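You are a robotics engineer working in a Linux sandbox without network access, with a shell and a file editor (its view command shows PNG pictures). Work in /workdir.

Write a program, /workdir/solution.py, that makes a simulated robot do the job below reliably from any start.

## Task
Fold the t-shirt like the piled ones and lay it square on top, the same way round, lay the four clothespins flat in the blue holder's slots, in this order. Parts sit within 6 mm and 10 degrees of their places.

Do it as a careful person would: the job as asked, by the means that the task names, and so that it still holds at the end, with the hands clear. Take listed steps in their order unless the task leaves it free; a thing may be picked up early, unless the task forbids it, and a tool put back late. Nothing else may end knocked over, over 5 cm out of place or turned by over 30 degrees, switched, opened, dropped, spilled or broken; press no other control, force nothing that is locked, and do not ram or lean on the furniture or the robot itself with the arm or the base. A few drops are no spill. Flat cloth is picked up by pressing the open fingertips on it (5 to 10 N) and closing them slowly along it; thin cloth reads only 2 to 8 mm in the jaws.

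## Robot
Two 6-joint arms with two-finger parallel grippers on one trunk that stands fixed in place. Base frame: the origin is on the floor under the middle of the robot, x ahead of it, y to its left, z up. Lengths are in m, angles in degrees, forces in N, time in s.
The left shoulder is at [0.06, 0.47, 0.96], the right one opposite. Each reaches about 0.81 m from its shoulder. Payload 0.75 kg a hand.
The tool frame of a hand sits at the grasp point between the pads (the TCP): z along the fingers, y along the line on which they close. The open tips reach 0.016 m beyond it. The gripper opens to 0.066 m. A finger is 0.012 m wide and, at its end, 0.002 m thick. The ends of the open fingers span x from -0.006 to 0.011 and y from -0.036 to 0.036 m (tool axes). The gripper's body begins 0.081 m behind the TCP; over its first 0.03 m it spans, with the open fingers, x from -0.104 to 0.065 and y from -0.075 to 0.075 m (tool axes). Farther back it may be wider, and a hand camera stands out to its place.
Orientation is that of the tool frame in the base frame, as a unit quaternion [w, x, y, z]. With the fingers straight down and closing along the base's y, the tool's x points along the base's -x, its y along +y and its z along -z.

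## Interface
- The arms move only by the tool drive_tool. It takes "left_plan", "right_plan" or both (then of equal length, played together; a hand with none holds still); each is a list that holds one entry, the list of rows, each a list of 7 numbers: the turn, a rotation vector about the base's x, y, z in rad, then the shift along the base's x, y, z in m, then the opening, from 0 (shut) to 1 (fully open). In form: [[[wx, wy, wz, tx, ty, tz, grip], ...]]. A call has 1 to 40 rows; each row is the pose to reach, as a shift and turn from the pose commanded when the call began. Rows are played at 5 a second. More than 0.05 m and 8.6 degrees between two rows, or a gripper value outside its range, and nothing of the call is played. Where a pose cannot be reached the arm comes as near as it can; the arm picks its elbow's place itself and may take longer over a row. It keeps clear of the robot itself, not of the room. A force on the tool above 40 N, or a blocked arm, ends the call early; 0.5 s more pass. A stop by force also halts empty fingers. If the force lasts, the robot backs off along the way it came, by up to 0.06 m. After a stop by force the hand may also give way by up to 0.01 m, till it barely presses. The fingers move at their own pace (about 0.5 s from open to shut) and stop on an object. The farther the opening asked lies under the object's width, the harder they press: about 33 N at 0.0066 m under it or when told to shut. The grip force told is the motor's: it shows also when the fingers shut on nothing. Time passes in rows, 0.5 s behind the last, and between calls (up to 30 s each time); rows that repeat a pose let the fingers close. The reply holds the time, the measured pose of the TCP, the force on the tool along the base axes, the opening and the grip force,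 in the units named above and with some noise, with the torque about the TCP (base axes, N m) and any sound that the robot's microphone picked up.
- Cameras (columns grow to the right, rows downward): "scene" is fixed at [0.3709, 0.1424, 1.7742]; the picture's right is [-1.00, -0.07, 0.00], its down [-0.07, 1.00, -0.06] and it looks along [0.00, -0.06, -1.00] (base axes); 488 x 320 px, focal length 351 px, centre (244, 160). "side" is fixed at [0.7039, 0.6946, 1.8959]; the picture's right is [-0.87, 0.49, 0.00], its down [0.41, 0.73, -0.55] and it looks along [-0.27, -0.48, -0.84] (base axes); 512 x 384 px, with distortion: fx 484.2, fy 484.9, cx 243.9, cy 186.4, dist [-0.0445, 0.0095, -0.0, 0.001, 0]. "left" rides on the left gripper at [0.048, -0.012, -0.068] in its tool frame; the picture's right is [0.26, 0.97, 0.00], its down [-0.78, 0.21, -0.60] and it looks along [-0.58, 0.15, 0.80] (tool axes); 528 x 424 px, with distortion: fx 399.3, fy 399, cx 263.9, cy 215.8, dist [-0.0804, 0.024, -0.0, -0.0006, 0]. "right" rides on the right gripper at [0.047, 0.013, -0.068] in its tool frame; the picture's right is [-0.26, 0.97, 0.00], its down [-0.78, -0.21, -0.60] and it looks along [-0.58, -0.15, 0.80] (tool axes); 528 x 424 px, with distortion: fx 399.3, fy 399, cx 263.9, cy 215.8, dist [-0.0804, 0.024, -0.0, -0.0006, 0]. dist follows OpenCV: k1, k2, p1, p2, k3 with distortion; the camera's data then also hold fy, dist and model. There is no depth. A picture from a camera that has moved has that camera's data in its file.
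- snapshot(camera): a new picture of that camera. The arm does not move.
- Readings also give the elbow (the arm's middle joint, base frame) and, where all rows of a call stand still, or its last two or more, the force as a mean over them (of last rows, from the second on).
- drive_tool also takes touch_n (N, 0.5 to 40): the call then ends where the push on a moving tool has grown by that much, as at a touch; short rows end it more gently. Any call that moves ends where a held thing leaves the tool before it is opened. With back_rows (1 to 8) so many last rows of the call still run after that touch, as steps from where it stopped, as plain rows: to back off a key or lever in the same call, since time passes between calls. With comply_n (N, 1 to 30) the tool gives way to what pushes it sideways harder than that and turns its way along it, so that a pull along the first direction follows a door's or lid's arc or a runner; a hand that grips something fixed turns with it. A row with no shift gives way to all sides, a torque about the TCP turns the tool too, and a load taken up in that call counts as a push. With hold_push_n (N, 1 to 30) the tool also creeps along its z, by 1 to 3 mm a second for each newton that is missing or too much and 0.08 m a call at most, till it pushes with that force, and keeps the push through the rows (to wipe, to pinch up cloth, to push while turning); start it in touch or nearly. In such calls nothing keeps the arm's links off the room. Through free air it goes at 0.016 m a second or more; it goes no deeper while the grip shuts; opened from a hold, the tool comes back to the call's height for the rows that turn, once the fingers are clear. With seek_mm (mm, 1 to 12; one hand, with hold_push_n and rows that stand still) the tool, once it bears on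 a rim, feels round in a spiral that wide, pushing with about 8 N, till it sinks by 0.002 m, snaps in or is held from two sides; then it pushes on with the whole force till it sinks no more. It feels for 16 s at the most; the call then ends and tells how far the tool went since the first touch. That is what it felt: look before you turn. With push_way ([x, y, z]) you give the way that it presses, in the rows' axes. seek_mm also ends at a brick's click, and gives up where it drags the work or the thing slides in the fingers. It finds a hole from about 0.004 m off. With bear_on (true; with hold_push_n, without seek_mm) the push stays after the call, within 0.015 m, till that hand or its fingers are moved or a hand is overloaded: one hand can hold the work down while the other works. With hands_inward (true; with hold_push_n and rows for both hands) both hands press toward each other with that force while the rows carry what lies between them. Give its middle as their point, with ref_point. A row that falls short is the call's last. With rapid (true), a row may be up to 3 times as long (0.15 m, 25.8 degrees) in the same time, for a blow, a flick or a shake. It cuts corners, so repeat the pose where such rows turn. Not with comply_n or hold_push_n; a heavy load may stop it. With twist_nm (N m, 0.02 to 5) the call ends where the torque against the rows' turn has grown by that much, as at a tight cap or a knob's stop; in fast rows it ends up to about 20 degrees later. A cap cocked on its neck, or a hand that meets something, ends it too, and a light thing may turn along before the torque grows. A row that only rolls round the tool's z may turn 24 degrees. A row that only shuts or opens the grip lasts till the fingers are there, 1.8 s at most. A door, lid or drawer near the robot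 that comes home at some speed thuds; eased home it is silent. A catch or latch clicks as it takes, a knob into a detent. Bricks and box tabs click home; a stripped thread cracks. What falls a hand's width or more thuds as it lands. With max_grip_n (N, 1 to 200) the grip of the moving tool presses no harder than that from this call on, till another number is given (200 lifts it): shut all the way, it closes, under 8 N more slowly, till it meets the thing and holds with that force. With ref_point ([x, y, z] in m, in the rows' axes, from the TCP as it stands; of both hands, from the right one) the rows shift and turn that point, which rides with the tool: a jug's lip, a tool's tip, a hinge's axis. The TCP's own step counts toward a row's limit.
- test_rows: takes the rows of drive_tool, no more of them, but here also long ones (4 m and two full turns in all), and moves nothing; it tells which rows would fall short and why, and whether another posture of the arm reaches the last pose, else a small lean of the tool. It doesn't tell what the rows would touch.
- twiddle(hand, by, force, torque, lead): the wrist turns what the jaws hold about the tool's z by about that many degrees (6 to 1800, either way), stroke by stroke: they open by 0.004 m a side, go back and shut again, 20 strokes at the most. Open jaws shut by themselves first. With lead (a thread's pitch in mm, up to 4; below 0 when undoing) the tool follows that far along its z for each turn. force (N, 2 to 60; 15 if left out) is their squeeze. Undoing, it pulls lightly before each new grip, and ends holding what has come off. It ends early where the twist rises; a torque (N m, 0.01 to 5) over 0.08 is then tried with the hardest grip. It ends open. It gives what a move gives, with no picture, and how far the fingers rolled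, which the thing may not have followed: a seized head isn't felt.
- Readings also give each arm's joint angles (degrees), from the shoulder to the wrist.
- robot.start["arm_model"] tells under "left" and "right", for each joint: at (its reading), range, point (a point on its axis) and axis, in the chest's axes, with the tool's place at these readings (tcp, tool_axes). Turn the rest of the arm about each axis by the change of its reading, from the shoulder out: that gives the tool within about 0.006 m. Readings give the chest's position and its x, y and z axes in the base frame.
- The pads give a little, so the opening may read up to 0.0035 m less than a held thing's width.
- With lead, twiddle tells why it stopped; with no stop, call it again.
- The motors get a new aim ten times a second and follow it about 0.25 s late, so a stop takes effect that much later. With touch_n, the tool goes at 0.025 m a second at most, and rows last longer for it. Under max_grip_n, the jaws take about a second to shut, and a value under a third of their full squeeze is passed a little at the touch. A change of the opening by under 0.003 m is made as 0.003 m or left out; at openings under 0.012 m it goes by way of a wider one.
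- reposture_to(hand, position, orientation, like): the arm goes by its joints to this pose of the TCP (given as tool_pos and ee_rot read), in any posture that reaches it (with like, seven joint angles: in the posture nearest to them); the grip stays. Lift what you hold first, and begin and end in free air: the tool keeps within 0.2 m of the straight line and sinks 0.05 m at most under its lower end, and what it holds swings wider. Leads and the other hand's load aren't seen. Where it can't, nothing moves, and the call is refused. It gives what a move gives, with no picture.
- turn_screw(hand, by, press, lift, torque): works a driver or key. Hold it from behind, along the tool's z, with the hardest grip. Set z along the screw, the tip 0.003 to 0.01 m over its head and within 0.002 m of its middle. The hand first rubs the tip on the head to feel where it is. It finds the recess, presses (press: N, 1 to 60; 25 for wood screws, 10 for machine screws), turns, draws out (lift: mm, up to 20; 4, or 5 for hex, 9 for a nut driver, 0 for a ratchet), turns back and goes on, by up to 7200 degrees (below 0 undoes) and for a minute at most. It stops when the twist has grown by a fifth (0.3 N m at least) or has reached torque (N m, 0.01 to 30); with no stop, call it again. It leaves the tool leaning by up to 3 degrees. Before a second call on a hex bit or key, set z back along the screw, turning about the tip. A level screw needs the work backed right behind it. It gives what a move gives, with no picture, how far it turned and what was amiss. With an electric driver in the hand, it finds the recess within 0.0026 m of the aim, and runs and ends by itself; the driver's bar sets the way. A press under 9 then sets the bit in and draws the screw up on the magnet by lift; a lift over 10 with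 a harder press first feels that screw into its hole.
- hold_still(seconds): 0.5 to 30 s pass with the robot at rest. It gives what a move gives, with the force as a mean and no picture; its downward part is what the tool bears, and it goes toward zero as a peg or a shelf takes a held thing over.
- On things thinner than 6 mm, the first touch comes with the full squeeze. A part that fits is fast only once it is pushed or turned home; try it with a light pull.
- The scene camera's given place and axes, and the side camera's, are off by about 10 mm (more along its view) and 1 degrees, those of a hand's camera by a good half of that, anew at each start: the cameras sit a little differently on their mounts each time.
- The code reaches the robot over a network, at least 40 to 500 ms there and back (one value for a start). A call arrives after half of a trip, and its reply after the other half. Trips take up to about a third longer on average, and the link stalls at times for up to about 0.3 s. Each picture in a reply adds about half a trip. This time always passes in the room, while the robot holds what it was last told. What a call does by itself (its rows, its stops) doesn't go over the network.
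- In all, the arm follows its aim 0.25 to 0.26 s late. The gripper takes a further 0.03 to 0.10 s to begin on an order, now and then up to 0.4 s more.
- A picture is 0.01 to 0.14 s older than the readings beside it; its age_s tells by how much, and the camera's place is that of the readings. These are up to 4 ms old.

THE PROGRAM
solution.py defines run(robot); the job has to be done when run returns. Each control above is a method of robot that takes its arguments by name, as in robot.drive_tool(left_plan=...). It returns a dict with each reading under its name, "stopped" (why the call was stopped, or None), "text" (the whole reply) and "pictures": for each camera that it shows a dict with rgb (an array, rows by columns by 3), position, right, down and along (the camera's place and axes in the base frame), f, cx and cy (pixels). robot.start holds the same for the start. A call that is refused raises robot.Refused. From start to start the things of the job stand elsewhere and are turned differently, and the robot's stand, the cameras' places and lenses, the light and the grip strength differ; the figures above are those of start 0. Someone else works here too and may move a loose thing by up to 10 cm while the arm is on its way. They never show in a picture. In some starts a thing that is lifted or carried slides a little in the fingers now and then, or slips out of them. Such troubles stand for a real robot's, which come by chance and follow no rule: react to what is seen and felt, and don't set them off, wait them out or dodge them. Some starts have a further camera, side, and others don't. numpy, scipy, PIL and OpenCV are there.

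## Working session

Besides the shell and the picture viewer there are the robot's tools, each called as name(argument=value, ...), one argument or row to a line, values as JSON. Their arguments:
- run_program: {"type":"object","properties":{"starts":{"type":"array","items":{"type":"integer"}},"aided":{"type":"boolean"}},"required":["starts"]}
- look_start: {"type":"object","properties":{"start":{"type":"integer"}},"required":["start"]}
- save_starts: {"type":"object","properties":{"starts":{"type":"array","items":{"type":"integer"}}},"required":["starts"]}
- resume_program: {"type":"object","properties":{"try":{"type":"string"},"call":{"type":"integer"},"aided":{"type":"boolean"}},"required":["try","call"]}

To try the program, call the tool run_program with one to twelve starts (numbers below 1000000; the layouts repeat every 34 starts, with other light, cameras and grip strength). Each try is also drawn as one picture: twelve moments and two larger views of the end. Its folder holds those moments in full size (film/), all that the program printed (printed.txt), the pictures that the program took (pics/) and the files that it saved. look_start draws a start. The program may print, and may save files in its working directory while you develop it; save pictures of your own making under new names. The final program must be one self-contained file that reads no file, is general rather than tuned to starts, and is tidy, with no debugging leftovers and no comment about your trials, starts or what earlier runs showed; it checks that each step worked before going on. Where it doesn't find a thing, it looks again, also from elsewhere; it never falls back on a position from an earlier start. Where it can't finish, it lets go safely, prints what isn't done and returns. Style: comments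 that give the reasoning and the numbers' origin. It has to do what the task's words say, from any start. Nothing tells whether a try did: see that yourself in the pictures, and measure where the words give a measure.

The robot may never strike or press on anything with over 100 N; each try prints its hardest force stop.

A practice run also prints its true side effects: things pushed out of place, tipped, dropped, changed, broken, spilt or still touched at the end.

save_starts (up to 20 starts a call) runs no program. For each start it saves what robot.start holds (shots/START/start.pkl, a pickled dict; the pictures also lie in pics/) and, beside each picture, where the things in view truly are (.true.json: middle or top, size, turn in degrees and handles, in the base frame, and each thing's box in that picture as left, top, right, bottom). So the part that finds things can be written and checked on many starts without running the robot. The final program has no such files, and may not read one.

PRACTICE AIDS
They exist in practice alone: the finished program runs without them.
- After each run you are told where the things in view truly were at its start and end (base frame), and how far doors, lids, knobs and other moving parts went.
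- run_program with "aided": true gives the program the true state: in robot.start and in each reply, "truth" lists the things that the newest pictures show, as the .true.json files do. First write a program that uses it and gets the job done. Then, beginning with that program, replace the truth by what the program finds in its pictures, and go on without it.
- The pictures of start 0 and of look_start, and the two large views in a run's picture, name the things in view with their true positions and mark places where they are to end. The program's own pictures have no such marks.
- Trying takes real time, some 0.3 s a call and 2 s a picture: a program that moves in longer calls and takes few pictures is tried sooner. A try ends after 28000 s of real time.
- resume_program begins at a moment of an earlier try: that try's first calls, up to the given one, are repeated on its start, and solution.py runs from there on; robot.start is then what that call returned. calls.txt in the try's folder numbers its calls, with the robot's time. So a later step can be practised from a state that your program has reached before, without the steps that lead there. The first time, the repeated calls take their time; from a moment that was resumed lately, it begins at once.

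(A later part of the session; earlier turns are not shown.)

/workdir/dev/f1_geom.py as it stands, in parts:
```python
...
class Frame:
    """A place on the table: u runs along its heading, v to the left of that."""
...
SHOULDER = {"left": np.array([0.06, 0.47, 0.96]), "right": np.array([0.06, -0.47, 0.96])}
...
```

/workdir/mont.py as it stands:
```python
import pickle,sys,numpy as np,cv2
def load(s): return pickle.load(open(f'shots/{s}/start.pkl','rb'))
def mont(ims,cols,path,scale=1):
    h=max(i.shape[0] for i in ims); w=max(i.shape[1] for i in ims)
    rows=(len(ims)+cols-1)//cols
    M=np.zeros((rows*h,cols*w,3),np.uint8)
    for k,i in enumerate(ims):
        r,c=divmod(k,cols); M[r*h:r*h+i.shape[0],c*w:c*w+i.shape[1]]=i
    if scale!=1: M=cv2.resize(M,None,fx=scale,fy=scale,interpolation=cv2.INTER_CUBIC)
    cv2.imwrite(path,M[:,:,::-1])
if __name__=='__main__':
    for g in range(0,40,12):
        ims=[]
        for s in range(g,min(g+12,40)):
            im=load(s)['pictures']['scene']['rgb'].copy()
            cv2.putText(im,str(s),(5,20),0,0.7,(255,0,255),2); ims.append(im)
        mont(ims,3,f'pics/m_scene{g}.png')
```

```bash
cd /workdir; cat dev/x3.py dev/x4.py; cat build.py show.py; grep '^T' runs/012_start33/log.txt | cut -c1-220 | head -40; cat shots/0/pics/000_scene.true.json 2>/dev/null | head -c 5000; ls shots/0 shots/0/pics
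```

```text
V = {  # hem u, du, F ; cuff arc ; cross arc ; scoop gap, depth ; lay lean0, overshoot
 9:  (0.02, 0.0, 0.088, 0.5, 0.80, 0.045, 0.012, 60, 0.03),
 18: (0.035, 0.0, 0.088, 0.5, 0.65, 0.045, 0.012, 80, 0.0),
 33: (0.02, 0.008, 0.088, 0.6, 0.80, 0.055, 0.018, 80, -0.03),
 30: (0.035, 0.008, 0.088, 0.6, 0.65, 0.055, 0.018, 60, 0.0),
 6:  (0.02, 0.0, 0.08, 0.4, 0.80, 0.035, 0.008, 80, 0.03),
 24: (0.035, 0.0, 0.08, 0.5, 0.65, 0.035, 0.008, 45, 0.03),
 7: (0.02, 0.0, 0.088, 0.5, 0.8, 0.045, 0.012, 85, -0.05),
 0: (0.02, 0.0, 0.088, 0.5, 0.8, 0.045, 0.012, 85, -0.05),
}
def run(robot):
    L, Rt, S0, T = setup(robot, True); S = S0
    v = V[start_id(robot)]; log(v); hu, hdu, F, carc, xarc, sgap, sdepth, lean0, over = v
    TRUTH[0] = robot.start['truth']
    for cam in ('scene', 'side'):
        if not thing('folded orange t-shirt'): fixed(robot, cam, 'tmp')
    pile = max(thing('folded orange t-shirt'), key=lambda t: t['centre'][2])
    c = S0(*T.local(np.array(pile['centre']))); P = Frame(c[0], c[1], pile['yaw'] + 90 + S0.yaw - T.yaw).shifted(-0.1145, 0)
    fold_edge(L, S, T, 1, hu, hdu, F - 0.004); S = S.shifted(-0.008, 0.008)
    fold_cuff(L, S, T, 1, 0.5, 0, F, carc, tag='cl'); overview(L, S, T, 'V1')
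    L.move([L.view_pose(S(0.04, -0.13), 0.22, S.yaw, -10)], grip=1)
    S = refit([snap(L, 'hr')], S, (0, -0.166), 0.12)
    fold_edge(L, S, T, -1, hu, hdu, F - 0.004); S = S.shifted(-0.008, -0.008)
    fold_cuff(L, S, T, -1, 0.5, 0, F, carc, tag='cr')
    B, ln, wd = blob(overview(L, S, T, 'V2'), S(0.22, 0), 0.006, S.yaw)
    # cross fold
    L.move([L.view_pose(B(0.0, 0), 0.2, B.yaw - 90, 0)], grip=1)
    H = refit([snap(L, 'hh')], B, (0, 0), 0.03, np.array([[0, -0.2], [0.3, -0.2], [0.3, 0.2], [0, 0.2]]))
    R0 = edge_pinch(L, H(0, 0), H.yaw, -1, B, gap=0.026)
    back = float(np.clip(np.linalg.norm((B(0.42, 0) - SHOULDER['left'])[:2]) - 0.53, 0, 0.19)); log('back', back)
    Rv = tool_axes(B.yaw - 90)
    L.move([(B(0.02, 0, 0.05), R0), (B(0.05, 0, 0.11), Rv), (B(0.06 - back, 0, 0.15), Rv)], pace=0.7); show(L, 'towed', B)
    n0 = np.array(thing('orange t-shirt')[0]['neck']) if thing('orange t-shirt') else None
    fixed(robot, 'side', 'tow'); report(T, 'tow')
    sh = thing('orange t-shirt')[0]; C = B.shifted(B.local(S0(*T.local(np.array(sh['neck']))))[0] - 0.434, 0); log('slid', B.local(C.origin))
    R1 = tool_axes(B.yaw - 90, 40, B.yaw + 180); way = []
    for a in np.arange(60, 181, 12):
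        p = C(0.21 - 0.2 * np.cos(np.radians(a)), 0, 0.2 * xarc * np.sin(np.radians(a)) + 0.04 * a / 180)
        way.append((p, within_reach('left', p, blend(Rv, R1, (a - 60) / 120))))
    L.move(way[:4], pace=0.8); fixed(robot, 'side', 'mid'); L.move(way[4:-1], pace=0.8); L.move(way[-1:]); show(L, 'down', C)
    release(L, C)
    L.move([L.view_pose(C(0.3, 0), 0.33, C.yaw, -5)], grip=1)
    B, ln, wd = blob(snap(L, 'V3'), C(0.32, 0), 0.012, C.yaw); report(T, 'V3'); fixed(robot, 'side', 'V3s')
    # slide and turn
    edge_x = T.origin[0] - 0.05
    gx = max(edge_x + 0.08, 0.33); G = Frame(gx, -0.47 + np.sqrt(0.70 ** 2 - (gx - 0.06) ** 2), 65)
    c0, c1 = B(0.11, 0), G(0.11, 0)
    L.move([(c0 + UP * 0.06, tool_axes(B.yaw - 30))]); L.move([(c0 + UP * 0.018, tool_axes(B.yaw - 30))])
    L.send([[0] * 6 + [1]] * 5, hold_push_n=4, push_way=[0, 0, -1]); show(L, 'press', B); snap(L, 'press')
    z = (L.tip[2] - TABLE) * UP; R = L.axes
    L.move([(c1 + z, about_z(np.radians(G.yaw - B.yaw)) @ R)], pace=0.5, hold_push_n=4, push_way=[0, 0, -1]); show(L, 'slid', G)
    L.move([(L.tip + UP * 0.06, L.axes)])
    L.move([L.view_pose(G(0.1, 0), 0.33, 0, -5)], grip=1)
    B, ln, wd = blob(snap(L, 'V4'), G(0.11, 0), 0.012, G.yaw); report(T, 'V4')
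    park(L)
    # scoop
    lean = 42; R = tool_axes(B.yaw - 90, lean, B.yaw); yv = -R[:, 1] * np.sign(R[2, 1])   # toward the lower finger
    low = B(sdepth - 0.008, 0, 0.002); tip = low - yv * sgap / 2; log('spare', spare_reach('right', tip, R))
    Rt.move([(tip - B.u * 0.04 + UP * 0.1, R)], grip=sgap / FULL_GAP)
    Rt.move([(tip - B.u * 0.025 + UP * 0.02, R)]); Rt.move([(tip - B.u * 0.022 + UP * 0.004, R)]); snap(Rt, 's0'); show(Rt, 's0', B)
    Rt.move([(tip, R)], pace=0.3); snap(Rt, 's1'); show(Rt, 's1', B)
    Rt.send([[0] * 6 + [0]]); snap(Rt, 's2'); show(Rt, 's2', B)
    Rv = tool_axes(B.yaw - 90)
    way = [tip + UP * 0.08, B(0.0, 0, 0.2), B(-0.05, 0, 0.29)]
    Rt.move([(p, within_reach('right', p, R)) for p in way], pace=0.7); show(Rt, 'hang', B); fixed(robot, 'side', 'hang')
    hub = SHOULDER['right'] + unit(40) * 0.47; hub[2] = TABLE + 0.31
    Rt.move([(hub, Rv)], pace=0.7)
    Rt.move([(hub, tool_axes(y)) for y in np.linspace(B.yaw - 90, P.yaw + 90, 6)[1:]], pace=0.8); show(Rt, 'turned', B); fixed(robot, 'side', 'turned')
    L.move([L.view_pose(P(0.12, 0, 0.12), 0.5, P.yaw - 80, 40)]); snap(L, 'y0')
    def at(u, h, lean):
        p = P(u, 0, 0.042 + h); R = tool_axes(P.yaw + 90, lean, P.yaw)
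        while spare_reach('right', p, R) < 0.008: p = p - P.u * 0.003
        return p, R
    Rt.move([at(0.21 + over, 0.25, lean0)], pace=0.7); show(Rt, 'over', P); snap(L, 'y1')
    path = [at(0.015 + (0.195 + over) * (1 - t), 0.02 + 0.19 * (1 - t) ** 0.8 * (1 - 0.0 * t), lean0 + (55 - lean0) * t) for t in np.linspace(0, 1, 9)]
    Rt.move(path[:3], pace=0.6); show(Rt, 'y2', P); snap(L, 'y2')
    Rt.move(path[3:6], pace=0.6); snap(L, 'y3')
    Rt.move(path[6:], pace=0.6); Rt.settle(*path[-1], 0.003); show(Rt, 'laid', P); snap(L, 'y4')
    R, p = Rt.axes, Rt.tip
    Rt.send([[0] * 6 + [0.4]]); Rt.move([(p - P.u * 0.04 + UP * 0.005, R), (p - P.u * 0.06 + UP * 0.1, R)], pace=0.5); snap(L, 'y5')
    Rt.move([Rt.view_pose(P(0.1, 0, 0.05), 0.33, P.yaw, -5)], grip=1); snap(Rt, 'V5'); report(T, 'V5')
V = {  # s, du, arc, bow
 9:  (0.4, 0.015, 0.6, 0),
 18: (0.4, 0.025, 0.6, 0),
 33: (0.4, 0.015, 0.4, 0),
 30: (0.4, 0.030, 0.4, 0),
 6:  (0.4, 0.015, 0.8, 0),
 24: (0.2, 0.020, 0.6, 0),
 7:  (0.6, 0.015, 0.5, 0),
 0:  (0.4, 0.010, 0.5, 0.025),
}
def run(robot):
    L, _, S, T = setup(robot)
    v = V[start_id(robot)]; log(v); s, du, arc, bow = v; F = 0.093
    fold_side(L, S, T, 1, s, du, F, arc, 0.022, 'l', bow=bow); overview(L, S, T, 'V1')
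    d = 0.0
    while np.linalg.norm((S(0.29, -0.225 + d) - SHOULDER['left'])[:2]) > 0.66: d += 0.01
    log('drag', d)
    if d > 0.015:
        slide(L, S(0.2, 0.06), S(0.2, 0.06 + d), S.yaw - 90, 0, S); S = S.shifted(0, d)
        S = refit([overview(L, S, T, 'V1b')], S, (0.22, -0.2), 0.25)
    fold_side(L, S, T, -1, s, du, F, arc, 0.03, 'r', bow=bow)
    blob(overview(L, S, T, 'V2'), S(0.22, 0), 0.006, S.yaw)
    if start_id(robot) in (33, 9):
        L.move([(np.array([0.35, 0.35, 0.9]), tool_axes(0))]); p0, R0 = L.read_pose()
        for yaw in (-90, 90, 0):
            for x in (0.18, 0.21, 0.24, 0.27, 0.3):
                out = []
                for y in (0.1, 0.2, 0.3, 0.4):
                    R = tool_axes(yaw); r = robot.test_rows(left_plan=[[[*map(float, rotvec(R @ R0.T)), *map(float, np.array([x, y, 0.76]) - p0), 0.4]]])
                    out.append(r['text'][:230])
                log('T', yaw, x, out)
"""build.py part... : joins dev parts into solution.py ('f' = all final parts); start_id maps saved starts"""
import sys,glob,pickle,os,json
ids=json.load(open('ids.json'))
for f in glob.glob('shots/*/start.pkl'):
    s=int(f.split('/')[1])
    if s not in ids.values():
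        ids['%.4f_%.4f_%.4f'%tuple(pickle.load(open(f,'rb'))['pictures']['scene']['position'])]=s
json.dump(ids,open('ids.json','w'))
files=[]
for p in sys.argv[1:]: files+=sorted(glob.glob('dev/f[0-9]*.py')) if p=='f' else sorted(glob.glob(f'dev/f[{p[1:]}]_*.py')) if p[0]=='f' else [f'dev/{p}.py']
src=''.join(open(f).read().rstrip('\n')+'\n\n\n' for f in files).rstrip('\n')+'\n'
if 'start_id(' in src:
    src+=f"\nIDS={ids}\ndef start_id(robot):\n    return IDS.get('%.4f_%.4f_%.4f'%tuple(robot.start['pictures']['scene']['position']),-1)\n"
compile(src,'solution.py','exec')
open('solution.py','w').write(src)
"""show.py run tag[,tag..] [starts..]: rectified views around the shirt"""
from scipy.spatial.transform import Rotation as Rot
import sys,glob,pickle,os,numpy as np,cv2
exec(open('dev/cam.py').read())
from mont import mont
run,tags=sys.argv[1],sys.argv[2].split(',')
dirs=[f'runs/{run}_start{s}' for s in sys.argv[3:]] or sorted(glob.glob(f'runs/{run}_*'))
res=float(os.environ.get('RES',0.0015)); W=float(os.environ.get('W',0.29)); L=float(os.environ.get('L',0.27)); Z=float(os.environ.get('Z',0.745))
ims=[]
for d in dirs:
  for tag in tags:
    f=f'{d}/{tag}.pkl'
    if not os.path.exists(f): ims.append(np.zeros((10,10,3),np.uint8)); continue
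    D=pickle.load(open(f,'rb'))
    if os.environ.get('RAW'):
        im=cv2.resize(D['pic']['rgb'],None,fx=float(os.environ['RAW']),fy=float(os.environ['RAW']),interpolation=cv2.INTER_AREA)
    else:
        sh=[t for t in D['truth'] or [] if t['name']=='orange t-shirt']
        c=sh[0]['centre'] if sh else D.get('at',[0.53,0.28])
        im=ortho(D['pic'],Z,(c[0]-L,c[0]+L),(c[1]-W,c[1]+W),res)
    cv2.putText(im,d.split('start')[1]+' '+tag,(3,14),0,0.5,(255,0,255),1); ims.append(im)
mont(ims,int(os.environ.get('C',4)),'pics/a.png')
T -90 0.18 ["left hand would fall short: row 1 (row 1: the arm would meet the robot's body; short by 0.088 m and 24.0 degrees; no clear posture reaches the last pose from here)", "left hand would fall short: row 1 (row 1
T -90 0.21 ["left hand would fall short: row 1 (row 1: the arm would meet the robot's body; short by 0.051 m and 14.0 degrees; no clear posture reaches the last pose from here)", "left hand would fall short: row 1 (row 1
T -90 0.24 ['every row is in reach', 'every row is in reach', 'every row is in reach', 'every row is in reach']
T -90 0.27 ['every row is in reach', 'every row is in reach', 'every row is in reach', 'every row is in reach']
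T -90 0.3 ['every row is in reach', 'every row is in reach', 'every row is in reach', 'every row is in reach']
T 90 0.18 ["left hand would fall short: row 1 (row 1: the arm would meet the robot's body; short by 0.088 m and 23.0 degrees; no clear posture reaches the last pose from here)", "left hand would fall short: row 1 (row 1:
T 90 0.21 ["left hand would fall short: row 1 (row 1: the arm would meet the robot's body; short by 0.051 m and 14.0 degrees; no clear posture reaches the last pose from here)", "left hand would fall short: row 1 (row 1:
T 90 0.24 ['every row is in reach', 'every row is in reach', 'every row is in reach', 'every row is in reach']
T 90 0.27 ['every row is in reach', 'every row is in reach', 'every row is in reach', 'every row is in reach']
T 90 0.3 ['every row is in reach', 'every row is in reach', 'every row is in reach', 'every row is in reach']
T 0 0.18 ["left hand would fall short: row 1 (row 1: the arm would meet the robot's body; short by 0.036 m and 0.0 degrees; no clear posture reaches the last pose from here)", "left hand would fall short: row 1 (row 1: t
T 0 0.21 ['every row is in reach', 'every row is in reach', 'every row is in reach', 'every row is in reach']
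T 0 0.24 ['every row is in reach', 'every row is in reach', 'every row is in reach', 'every row is in reach']
T 0 0.27 ['every row is in reach', 'every row is in reach', 'every row is in reach', 'every row is in reach']
T 0 0.3 ['every row is in reach', 'every row is in reach', 'every row is in reach', 'every row is in reach']
{"time_s": 0.0, "things": [{"name": "orange t-shirt", "centre": [0.581, 0.391, 0.742], "corners": [[0.346, 0.553, 0.742], [0.353, 0.22, 0.742], [0.701, 0.141, 0.743], [0.691, 0.646, 0.743]], "top_z": 0.748, "own_corners": [[0.353, 0.22, 0.742], [0.346, 0.553, 0.742], [0.691, 0.646, 0.743], [0.701, 0.141, 0.743]], "lies_open": 1.0, "neck": [0.784, 0.395, 0.742], "box": [91, 170, 251, 320]}, {"name": "blue holder", "centre": [0.405, -0.156, 0.746], "size": [0.132, 0.106, 0.013], "yaw": -85.0, "tilt": 0, "foot_top_z": [0.74, 0.753], "box": [223, 54, 260, 100]}, {"name": "clothespin", "centre": [0.363, -0.016, 0.748], "size": [0.084, 0.016, 0.016], "yaw": 87.0, "tilt": 0, "foot_top_z": [0.74, 0.756], "box": [249, 110, 257, 140]}, {"name": "clothespin", "centre": [0.309, -0.093, 0.748], "size": [0.084, 0.016, 0.016], "yaw": 89.0, "tilt": 0, "foot_top_z": [0.74, 0.756], "box": [270, 85, 277, 115]}, {"name": "clothespin", "centre": [0.469, -0.035, 0.748], "size": [0.084, 0.016, 0.016], "yaw": 138.0, "tilt": 0, "foot_top_z": [0.74, 0.756], "box": [205, 104, 229, 128]}, {"name": "clothespin", "centre": [0.467, 0.111, 0.748], "size": [0.084, 0.016, 0.016], "yaw": -178.0, "tilt": 0, "foot_top_z": [0.74, 0.756], "box": [200, 163, 229, 169]}, {"name": "folded orange t-shirt", "centre": [0.677, -0.062, 0.771], "size": [0.189, 0.229, 0.021], "yaw": -59.0, "tilt": 0, "foot_top_z": [0.761, 0.782], "box": [103, 60, 190, 143]}, {"name": "folded orange t-shirt", "centre":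 [0.682, -0.057, 0.75], "size": [0.189, 0.229, 0.021], "yaw": -61.0, "tilt": 0, "foot_top_z": [0.738, 0.762], "box": [106, 107, 190, 146]}]}shots/0:
pics
start.pkl

shots/0/pics:
000_left.json
000_left.png
000_left.true.json
000_right.json
000_right.png
000_right.true.json
000_scene.json
000_scene.png
000_scene.true.json
000_side.json
000_side.png
000_side.true.json
```

View /workdir/start0/pics/000_side.png

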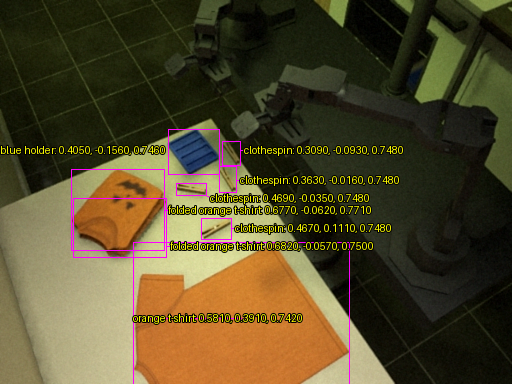

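View /workdir/start0/pics/000_scene.png

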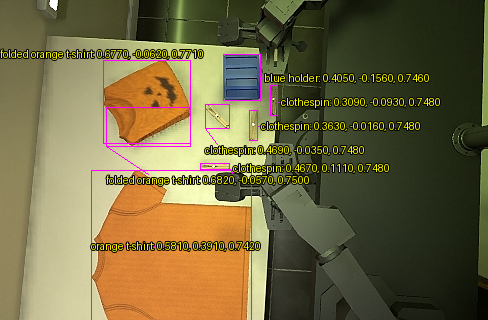

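```bash
cd /workdir; cat > t.py <<'E'
import pickle,json,glob,numpy as np
exec(open('dev/f1_geom.py').read())
rows=[]
for s in range(34):
    th=[]
    for k in (s,s+34):
        for f in glob.glob(f'shots/{k}/pics/*.true.json'): th+=json.load(open(f))['things']
    p=[t for t in th if t['name'].startswith('folded')]
    if not p: print(s,'none'); continue
    p=max(p,key=lambda t:t['centre'][2]); P=Frame(*p['centre'][:2],p['yaw']+90)
    sh=[t for t in th if t['name']=='orange t-shirt'][0]; oc=np.array(sh['own_corners']); o=(oc[0]+oc[1])/2
    d=lambda s_,q: np.linalg.norm((q-SHOULDER[s_])[:2])
    h=[t for t in th if t['name']=='blue holder'][0]
    pins={tuple(np.round(t['centre'][:2],2)) for t in th if t['name']=='clothespin'}
    rows.append((d('right',P(0,0)),f"{s:2d} c=({P.origin[0]:.2f},{P.origin[1]:.2f}) hd={P.yaw:4.0f} L:c{d('left',P(0,0)):.2f} nl{d('left',P(-.11,.09)):.2f} fl{d('left',P(.11,.09)):.2f} R:c{d('right',P(0,0)):.2f} nr{d('right',P(-.11,-.09)):.2f} fr{d('right',P(.11,-.09)):.2f} hem=({o[0]:.2f},{o[1]:.2f}) pinmaxy={max(q[1] for q in pins):.2f}"))
for r in sorted(rows): print(r[1])
E
python3 t.py
```

```text
11 none
29 none
 9 c=(0.51,-0.20) hd=   3 L:c0.80 nl0.67 fl0.80 R:c0.52 nr0.39 fr0.59 hem=(0.22,0.29) pinmaxy=0.03
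24 c=(0.53,-0.20) hd=   4 L:c0.82 nl0.69 fl0.81 R:c0.54 nr0.40 fr0.61 hem=(0.27,0.26) pinmaxy=-0.01
20 c=(0.59,-0.25) hd=   1 L:c0.89 nl0.76 fl0.89 R:c0.57 nr0.44 fr0.65 hem=(0.27,0.26) pinmaxy=-0.04
27 c=(0.54,-0.14) hd=   1 L:c0.78 nl0.64 fl0.79 R:c0.58 nr0.44 fr0.64 hem=(0.29,0.30) pinmaxy=0.06
 6 c=(0.60,-0.25) hd=  11 L:c0.90 nl0.78 fl0.88 R:c0.59 nr0.47 fr0.69 hem=(0.26,0.25) pinmaxy=-0.04
10 c=(0.58,-0.19) hd=  17 L:c0.84 nl0.72 fl0.81 R:c0.59 nr0.47 fr0.69 hem=(0.28,0.24) pinmaxy=-0.09
 5 c=(0.59,-0.19) hd=  -5 L:c0.84 nl0.70 fl0.86 R:c0.60 nr0.46 fr0.66 hem=(0.30,0.21) pinmaxy=0.00
 1 c=(0.61,-0.22) hd= -10 L:c0.89 nl0.74 fl0.92 R:c0.61 nr0.46 fr0.66 hem=(0.33,0.24) pinmaxy=-0.02
 4 c=(0.61,-0.22) hd=   0 L:c0.89 nl0.75 fl0.90 R:c0.61 nr0.47 fr0.68 hem=(0.35,0.24) pinmaxy=-0.04
 3 c=(0.62,-0.21) hd=  17 L:c0.88 nl0.75 fl0.85 R:c0.62 nr0.50 fr0.72 hem=(0.30,0.22) pinmaxy=-0.05
12 c=(0.63,-0.22) hd=  10 L:c0.89 nl0.76 fl0.88 R:c0.62 nr0.50 fr0.71 hem=(0.30,0.21) pinmaxy=-0.04
17 c=(0.63,-0.21) hd=  20 L:c0.89 nl0.77 fl0.85 R:c0.62 nr0.51 fr0.73 hem=(0.26,0.19) pinmaxy=-0.03
30 c=(0.59,-0.14) hd= -15 L:c0.81 nl0.66 fl0.86 R:c0.63 nr0.49 fr0.65 hem=(0.27,0.29) pinmaxy=-0.02
33 c=(0.60,-0.14) hd= -15 L:c0.82 nl0.68 fl0.87 R:c0.63 nr0.49 fr0.66 hem=(0.21,0.22) pinmaxy=-0.06
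25 c=(0.66,-0.23) hd=   1 L:c0.92 nl0.78 fl0.93 R:c0.64 nr0.51 fr0.72 hem=(0.29,0.20) pinmaxy=-0.02
28 c=(0.65,-0.21) hd=  -2 L:c0.90 nl0.76 fl0.92 R:c0.64 nr0.50 fr0.71 hem=(0.33,0.28) pinmaxy=0.04
18 c=(0.58,-0.10) hd= -25 L:c0.77 nl0.64 fl0.85 R:c0.64 nr0.51 fr0.63 hem=(0.24,0.34) pinmaxy=0.02
22 c=(0.64,-0.20) hd=   2 L:c0.89 nl0.75 fl0.90 R:c0.64 nr0.51 fr0.72 hem=(0.40,0.28) pinmaxy=-0.01
23 c=(0.65,-0.21) hd=   5 L:c0.90 nl0.76 fl0.90 R:c0.64 nr0.51 fr0.73 hem=(0.34,0.25) pinmaxy=0.02
16 c=(0.62,-0.16) hd=  10 L:c0.84 nl0.71 fl0.84 R:c0.64 nr0.51 fr0.73 hem=(0.30,0.34) pinmaxy=0.08
 8 c=(0.67,-0.24) hd=  10 L:c0.93 nl0.80 fl0.92 R:c0.65 nr0.53 fr0.75 hem=(0.30,0.24) pinmaxy=-0.08
21 c=(0.64,-0.16) hd=   1 L:c0.86 nl0.72 fl0.88 R:c0.66 nr0.52 fr0.73 hem=(0.29,0.30) pinmaxy=0.06
14 c=(0.65,-0.18) hd=  -5 L:c0.88 nl0.74 fl0.91 R:c0.66 nr0.52 fr0.72 hem=(0.33,0.28) pinmaxy=0.02
13 c=(0.62,-0.10) hd=  -5 L:c0.80 nl0.66 fl0.84 R:c0.67 nr0.53 fr0.72 hem=(0.29,0.32) pinmaxy=0.08
32 c=(0.69,-0.20) hd=  -7 L:c0.93 nl0.78 fl0.96 R:c0.69 nr0.55 fr0.75 hem=(0.35,0.28) pinmaxy=0.05
 2 c=(0.66,-0.13) hd=  -3 L:c0.85 nl0.71 fl0.88 R:c0.69 nr0.55 fr0.75 hem=(0.34,0.25) pinmaxy=0.00
19 c=(0.69,-0.17) hd=  23 L:c0.90 nl0.78 fl0.87 R:c0.70 nr0.59 fr0.81 hem=(0.37,0.26) pinmaxy=0.02
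26 c=(0.63,-0.07) hd=  26 L:c0.79 nl0.67 fl0.75 R:c0.70 nr0.58 fr0.80 hem=(0.29,0.37) pinmaxy=0.06
31 c=(0.69,-0.15) hd=   1 L:c0.88 nl0.74 fl0.91 R:c0.71 nr0.57 fr0.78 hem=(0.33,0.33) pinmaxy=0.06
 7 c=(0.73,-0.20) hd=   6 L:c0.95 nl0.81 fl0.96 R:c0.72 nr0.60 fr0.81 hem=(0.36,0.25) pinmaxy=-0.02
 0 c=(0.68,-0.06) hd=  31 L:c0.81 nl0.70 fl0.78 R:c0.74 nr0.63 fr0.85 hem=(0.35,0.39) pinmaxy=0.11
15 c=(0.70,-0.10) hd=  -6 L:c0.85 nl0.71 fl0.90 R:c0.74 nr0.60 fr0.79 hem=(0.32,0.30) pinmaxy=0.06
```

```bash
cd /workdir; ls runs/011_start9 | head -60; RAW=0.6 C=4 python3 show.py 011 V3s,V4,s0,s2 9 33; grep -h -E "blob|V3|V4" runs/011_start{9,33,18}/log.txt | cut -c1-200
```

```text
C0.pkl
C1.pkl
C2.pkl
C3.pkl
C4.pkl
C5.pkl
C6.pkl
C7.pkl
C8.pkl
C9.pkl
V1.pkl
V2.pkl
V3.pkl
V3s.pkl
V4.pkl
V5.pkl
calls.txt
clv.pkl
crv.pkl
film
film.png
hang.pkl
hh.pkl
hr.pkl
log.txt
mid.pkl
pics
press.pkl
printed.txt
s0.pkl
s1.pkl
s2.pkl
solution.py
tow.pkl
turned.pkl
y0.pkl
y1.pkl
y2.pkl
y3.pkl
y4.pkl
y5.pkl
  blob [0.218 0.342 0.74 ] -2.8 len 0.44 wid 0.278 fill 0.81
  blob [0.403 0.319 0.74 ] 11.0 len 0.251 wid 0.339 fill 0.69
>> V3 [(11, -60, 7), (0, 162, 11), (340, 252, 2), (372, 10, 9), (428, 1, 2)] 0.76 34
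  blob [0.437 0.164 0.74 ] 104.8 len 0.309 wid 0.308 fill 0.68
>> V4 [(-30, -77, 5), (14, 142, 11), (108, 180, 1), (271, 5, 7), (322, 27, 2)] 0.58 51
  blob [0.205 0.216 0.74 ] 1.7 len 0.432 wid 0.178 fill 0.86
  blob [0.37  0.223 0.74 ] 1.7 len 0.268 wid 0.176 fill 0.84
>> V3 [(17, -56, 7), (17, 60, 12), (297, 18, 22), (298, -50, 42), (430, 2, 2)] 0.47 44
  blob [0.265 0.117 0.74 ] 55.0 len 0.355 wid 0.176 fill 0.69
>> V4 [(39, -155, 6), (-35, -68, 1), (178, 81, 16), (228, 43, 40), (262, 177, 2)] 0.46 41
  blob [0.232 0.34  0.74 ] -2.5 len 0.426 wid 0.184 fill 0.91
  blob [0.388 0.334 0.74 ] -2.5 len 0.268 wid 0.182 fill 0.83
>> V3 [(3, -19, 27), (4, 9, 17), (313, -55, 11), (320, 50, 23), (408, 0, 2)] 0.49 35
  blob [0.27  0.122 0.74 ] 56.7 len 0.346 wid 0.182 fill 0.69
>> V4 [(-17, -228, 29), (-50, -200, 7), (214, -32, 11), (122, 23, 19), (211, 77, 2)] 0.47 50
```

View /workdir/pics/a.png

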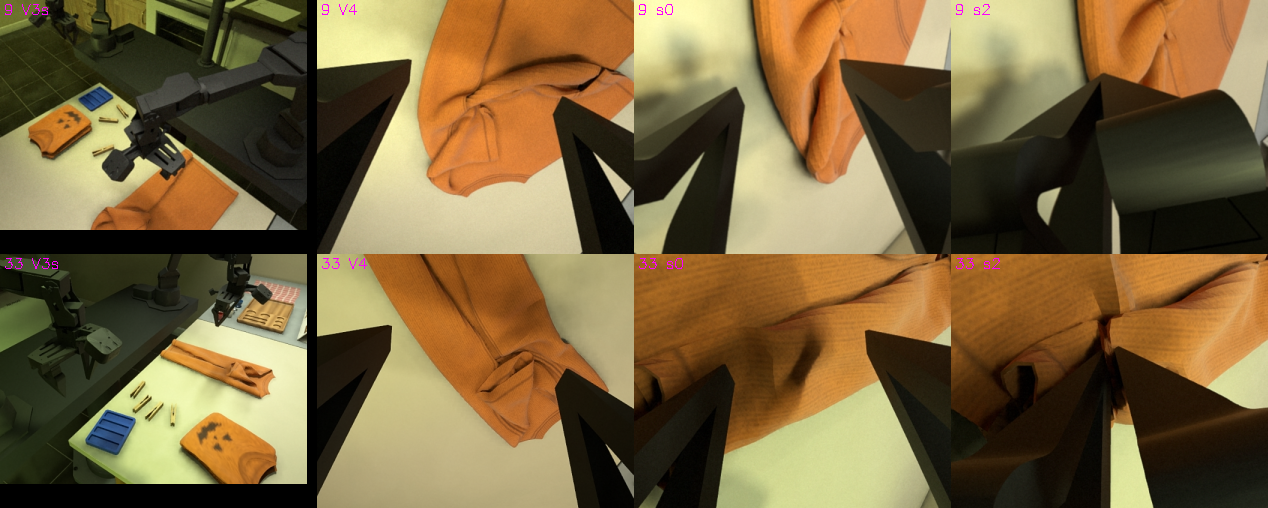

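```bash
cd /workdir; grep -E "blob" runs/011_start{30,6,24,7,0}/log.txt | cut -c1-200; RAW=0.6 C=4 python3 show.py 011 V3s,V4,s0,s2 30 6
```

```text
runs/011_start30/log.txt:  blob [0.256 0.271 0.74 ] 5.4 len 0.43 wid 0.191 fill 0.89
runs/011_start30/log.txt:  blob [0.428 0.288 0.74 ] 6.5 len 0.255 wid 0.187 fill 0.82
runs/011_start30/log.txt:  blob [0.265 0.148 0.74 ] 50.6 len 0.324 wid 0.197 fill 0.64
runs/011_start6/log.txt:  blob [0.248 0.252 0.74 ] -0.2 len 0.424 wid 0.17 fill 0.91
runs/011_start6/log.txt:  blob [0.391 0.257 0.74 ] -1.9 len 0.279 wid 0.167 fill 0.85
runs/011_start6/log.txt:  blob [0.256 0.071 0.74 ] 59.5 len 0.408 wid 0.167 fill 0.67
runs/011_start24/log.txt:  blob [0.253 0.251 0.74 ] 10.1 len 0.43 wid 0.174 fill 0.91
runs/011_start24/log.txt:  blob [0.341 0.274 0.74 ] 11.5 len 0.221 wid 0.192 fill 0.85
runs/011_start24/log.txt:  blob [0.34  0.178 0.74 ] 65.6 len 0.218 wid 0.18 fill 0.85
runs/011_start7/log.txt:  blob [0.333 0.217 0.74 ] 3.3 len 0.425 wid 0.184 fill 0.93
runs/011_start7/log.txt:  blob [0.337 0.222 0.74 ] 3.3 len 0.216 wid 0.194 fill 0.9
runs/011_start7/log.txt:  blob [0.391 0.151 0.74 ] 61.6 len 0.216 wid 0.194 fill 0.86
runs/011_start0/log.txt:  blob [0.346 0.362 0.74 ] 4.6 len 0.427 wid 0.184 fill 0.93
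runs/011_start0/log.txt:  blob [0.356 0.366 0.74 ] 4.6 len 0.216 wid 0.194 fill 0.9
runs/011_start0/log.txt:  blob [0.387 0.151 0.74 ] 63.9 len 0.212 wid 0.196 fill 0.82
```

View /workdir/pics/a.png

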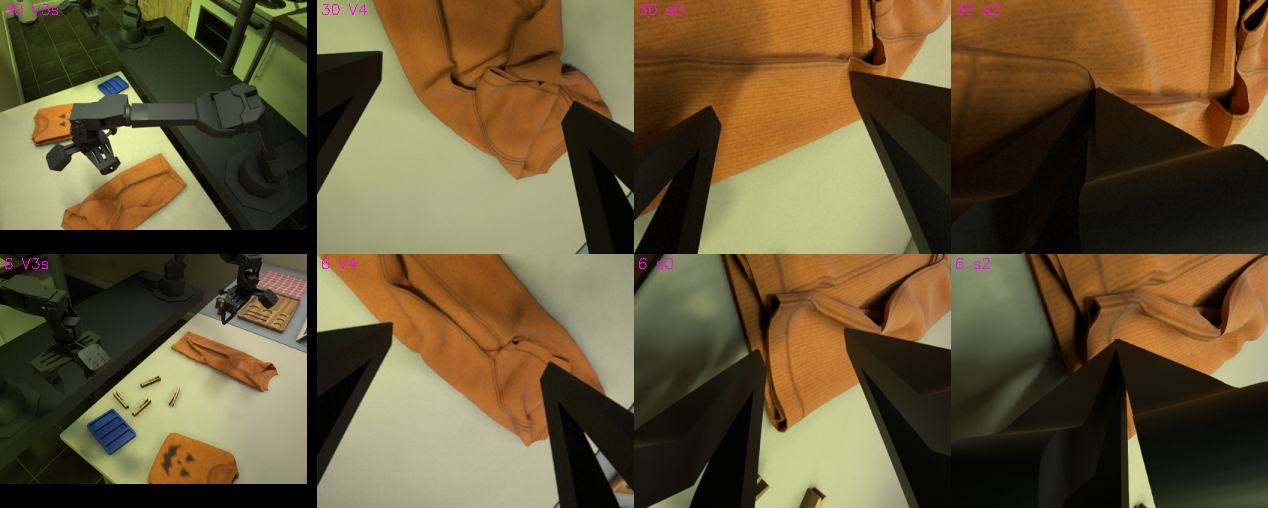

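```bash
cd /workdir; grep -A6 -E ">> V2" runs/011_start{30,6}/log.txt | cut -c18-230;  RAW=0.6 C=4 python3 show.py 011 V3,V4,s0,s2 7 0
```

```text
log.txt:>> V2 [(10, -15, 17), (8, 5, 16), (318, -45, 13), (303, 64, 23), (410, 25, 2)] 0.51 38
log.txt-  blob [0.256 0.271 0.74 ] 5.4 len 0.43 wid 0.191 fill 0.89
log.txt-  refit 114 [1.7 0.2 0.9] 0.0001
log.txt-hover t=130.2 w=8339 l tip=[10.7  0.1 12.4] z=[ 0.14  0.01 -0.99] q=[ 50.  16. 138. -21.  24. -20.] F=[-0.6  1.3  1.3] gap=0.0255 gf=0.1 
log.txt-low t=130.9 w=8344 l tip=[11.5 -1.6  8.5] z=[ 0.14  0.01 -0.99] q=[ 50.  16. 138. -22.  23. -20.] F=[0.2 0.5 2.5] gap=0.0255 gf=0.1 
log.txt-pinch t=131.8 w=8348 l tip=[11.5 -1.6  7.6] z=[ 0.14  0.01 -0.99] q=[ 50.  17. 138. -22.  23. -20.] F=[1.  0.2 1.8] gap=0.0255 gf=0.2 
log.txt-back 0.10404260153512246

og.txt:>> V2 [(-1, 10, 22), (-2, 4, 9), (300, -37, 22), (308, 69, 25), (398, 18, 2)] 0.45 36
og.txt-  blob [0.248 0.252 0.74 ] -0.2 len 0.424 wid 0.17 fill 0.91
og.txt-  refit 101 [1.5 0.  0.6] 0.0001
og.txt-hover t=176.0 w=8463 l tip=[10.  -2.6 22.7] z=[ 0.14 -0.01 -0.99] q=[ 54.  15. 136. -19.  26. -19.] F=[0.2 0.4 2. ] gap=0.0264 gf=0.1 
og.txt-low t=177.1 w=8464 l tip=[ 9.9 -2.4 22.6] z=[ 0.15 -0.01 -0.99] q=[ 54.  15. 136. -19.  26. -19.] F=[ 0.5 -0.4  0.9] gap=0.0264 gf=0.1 
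og.txt-pinch t=178.2 w=8464 l tip=[ 9.8 -2.3 22.5] z=[ 0.15 -0.01 -0.99] q=[ 54.  15. 136. -19.  26. -19.] F=[1.5 0.  0.6] gap=0.0264 gf=0.1 
og.txt-back 0.11681775369554748
```

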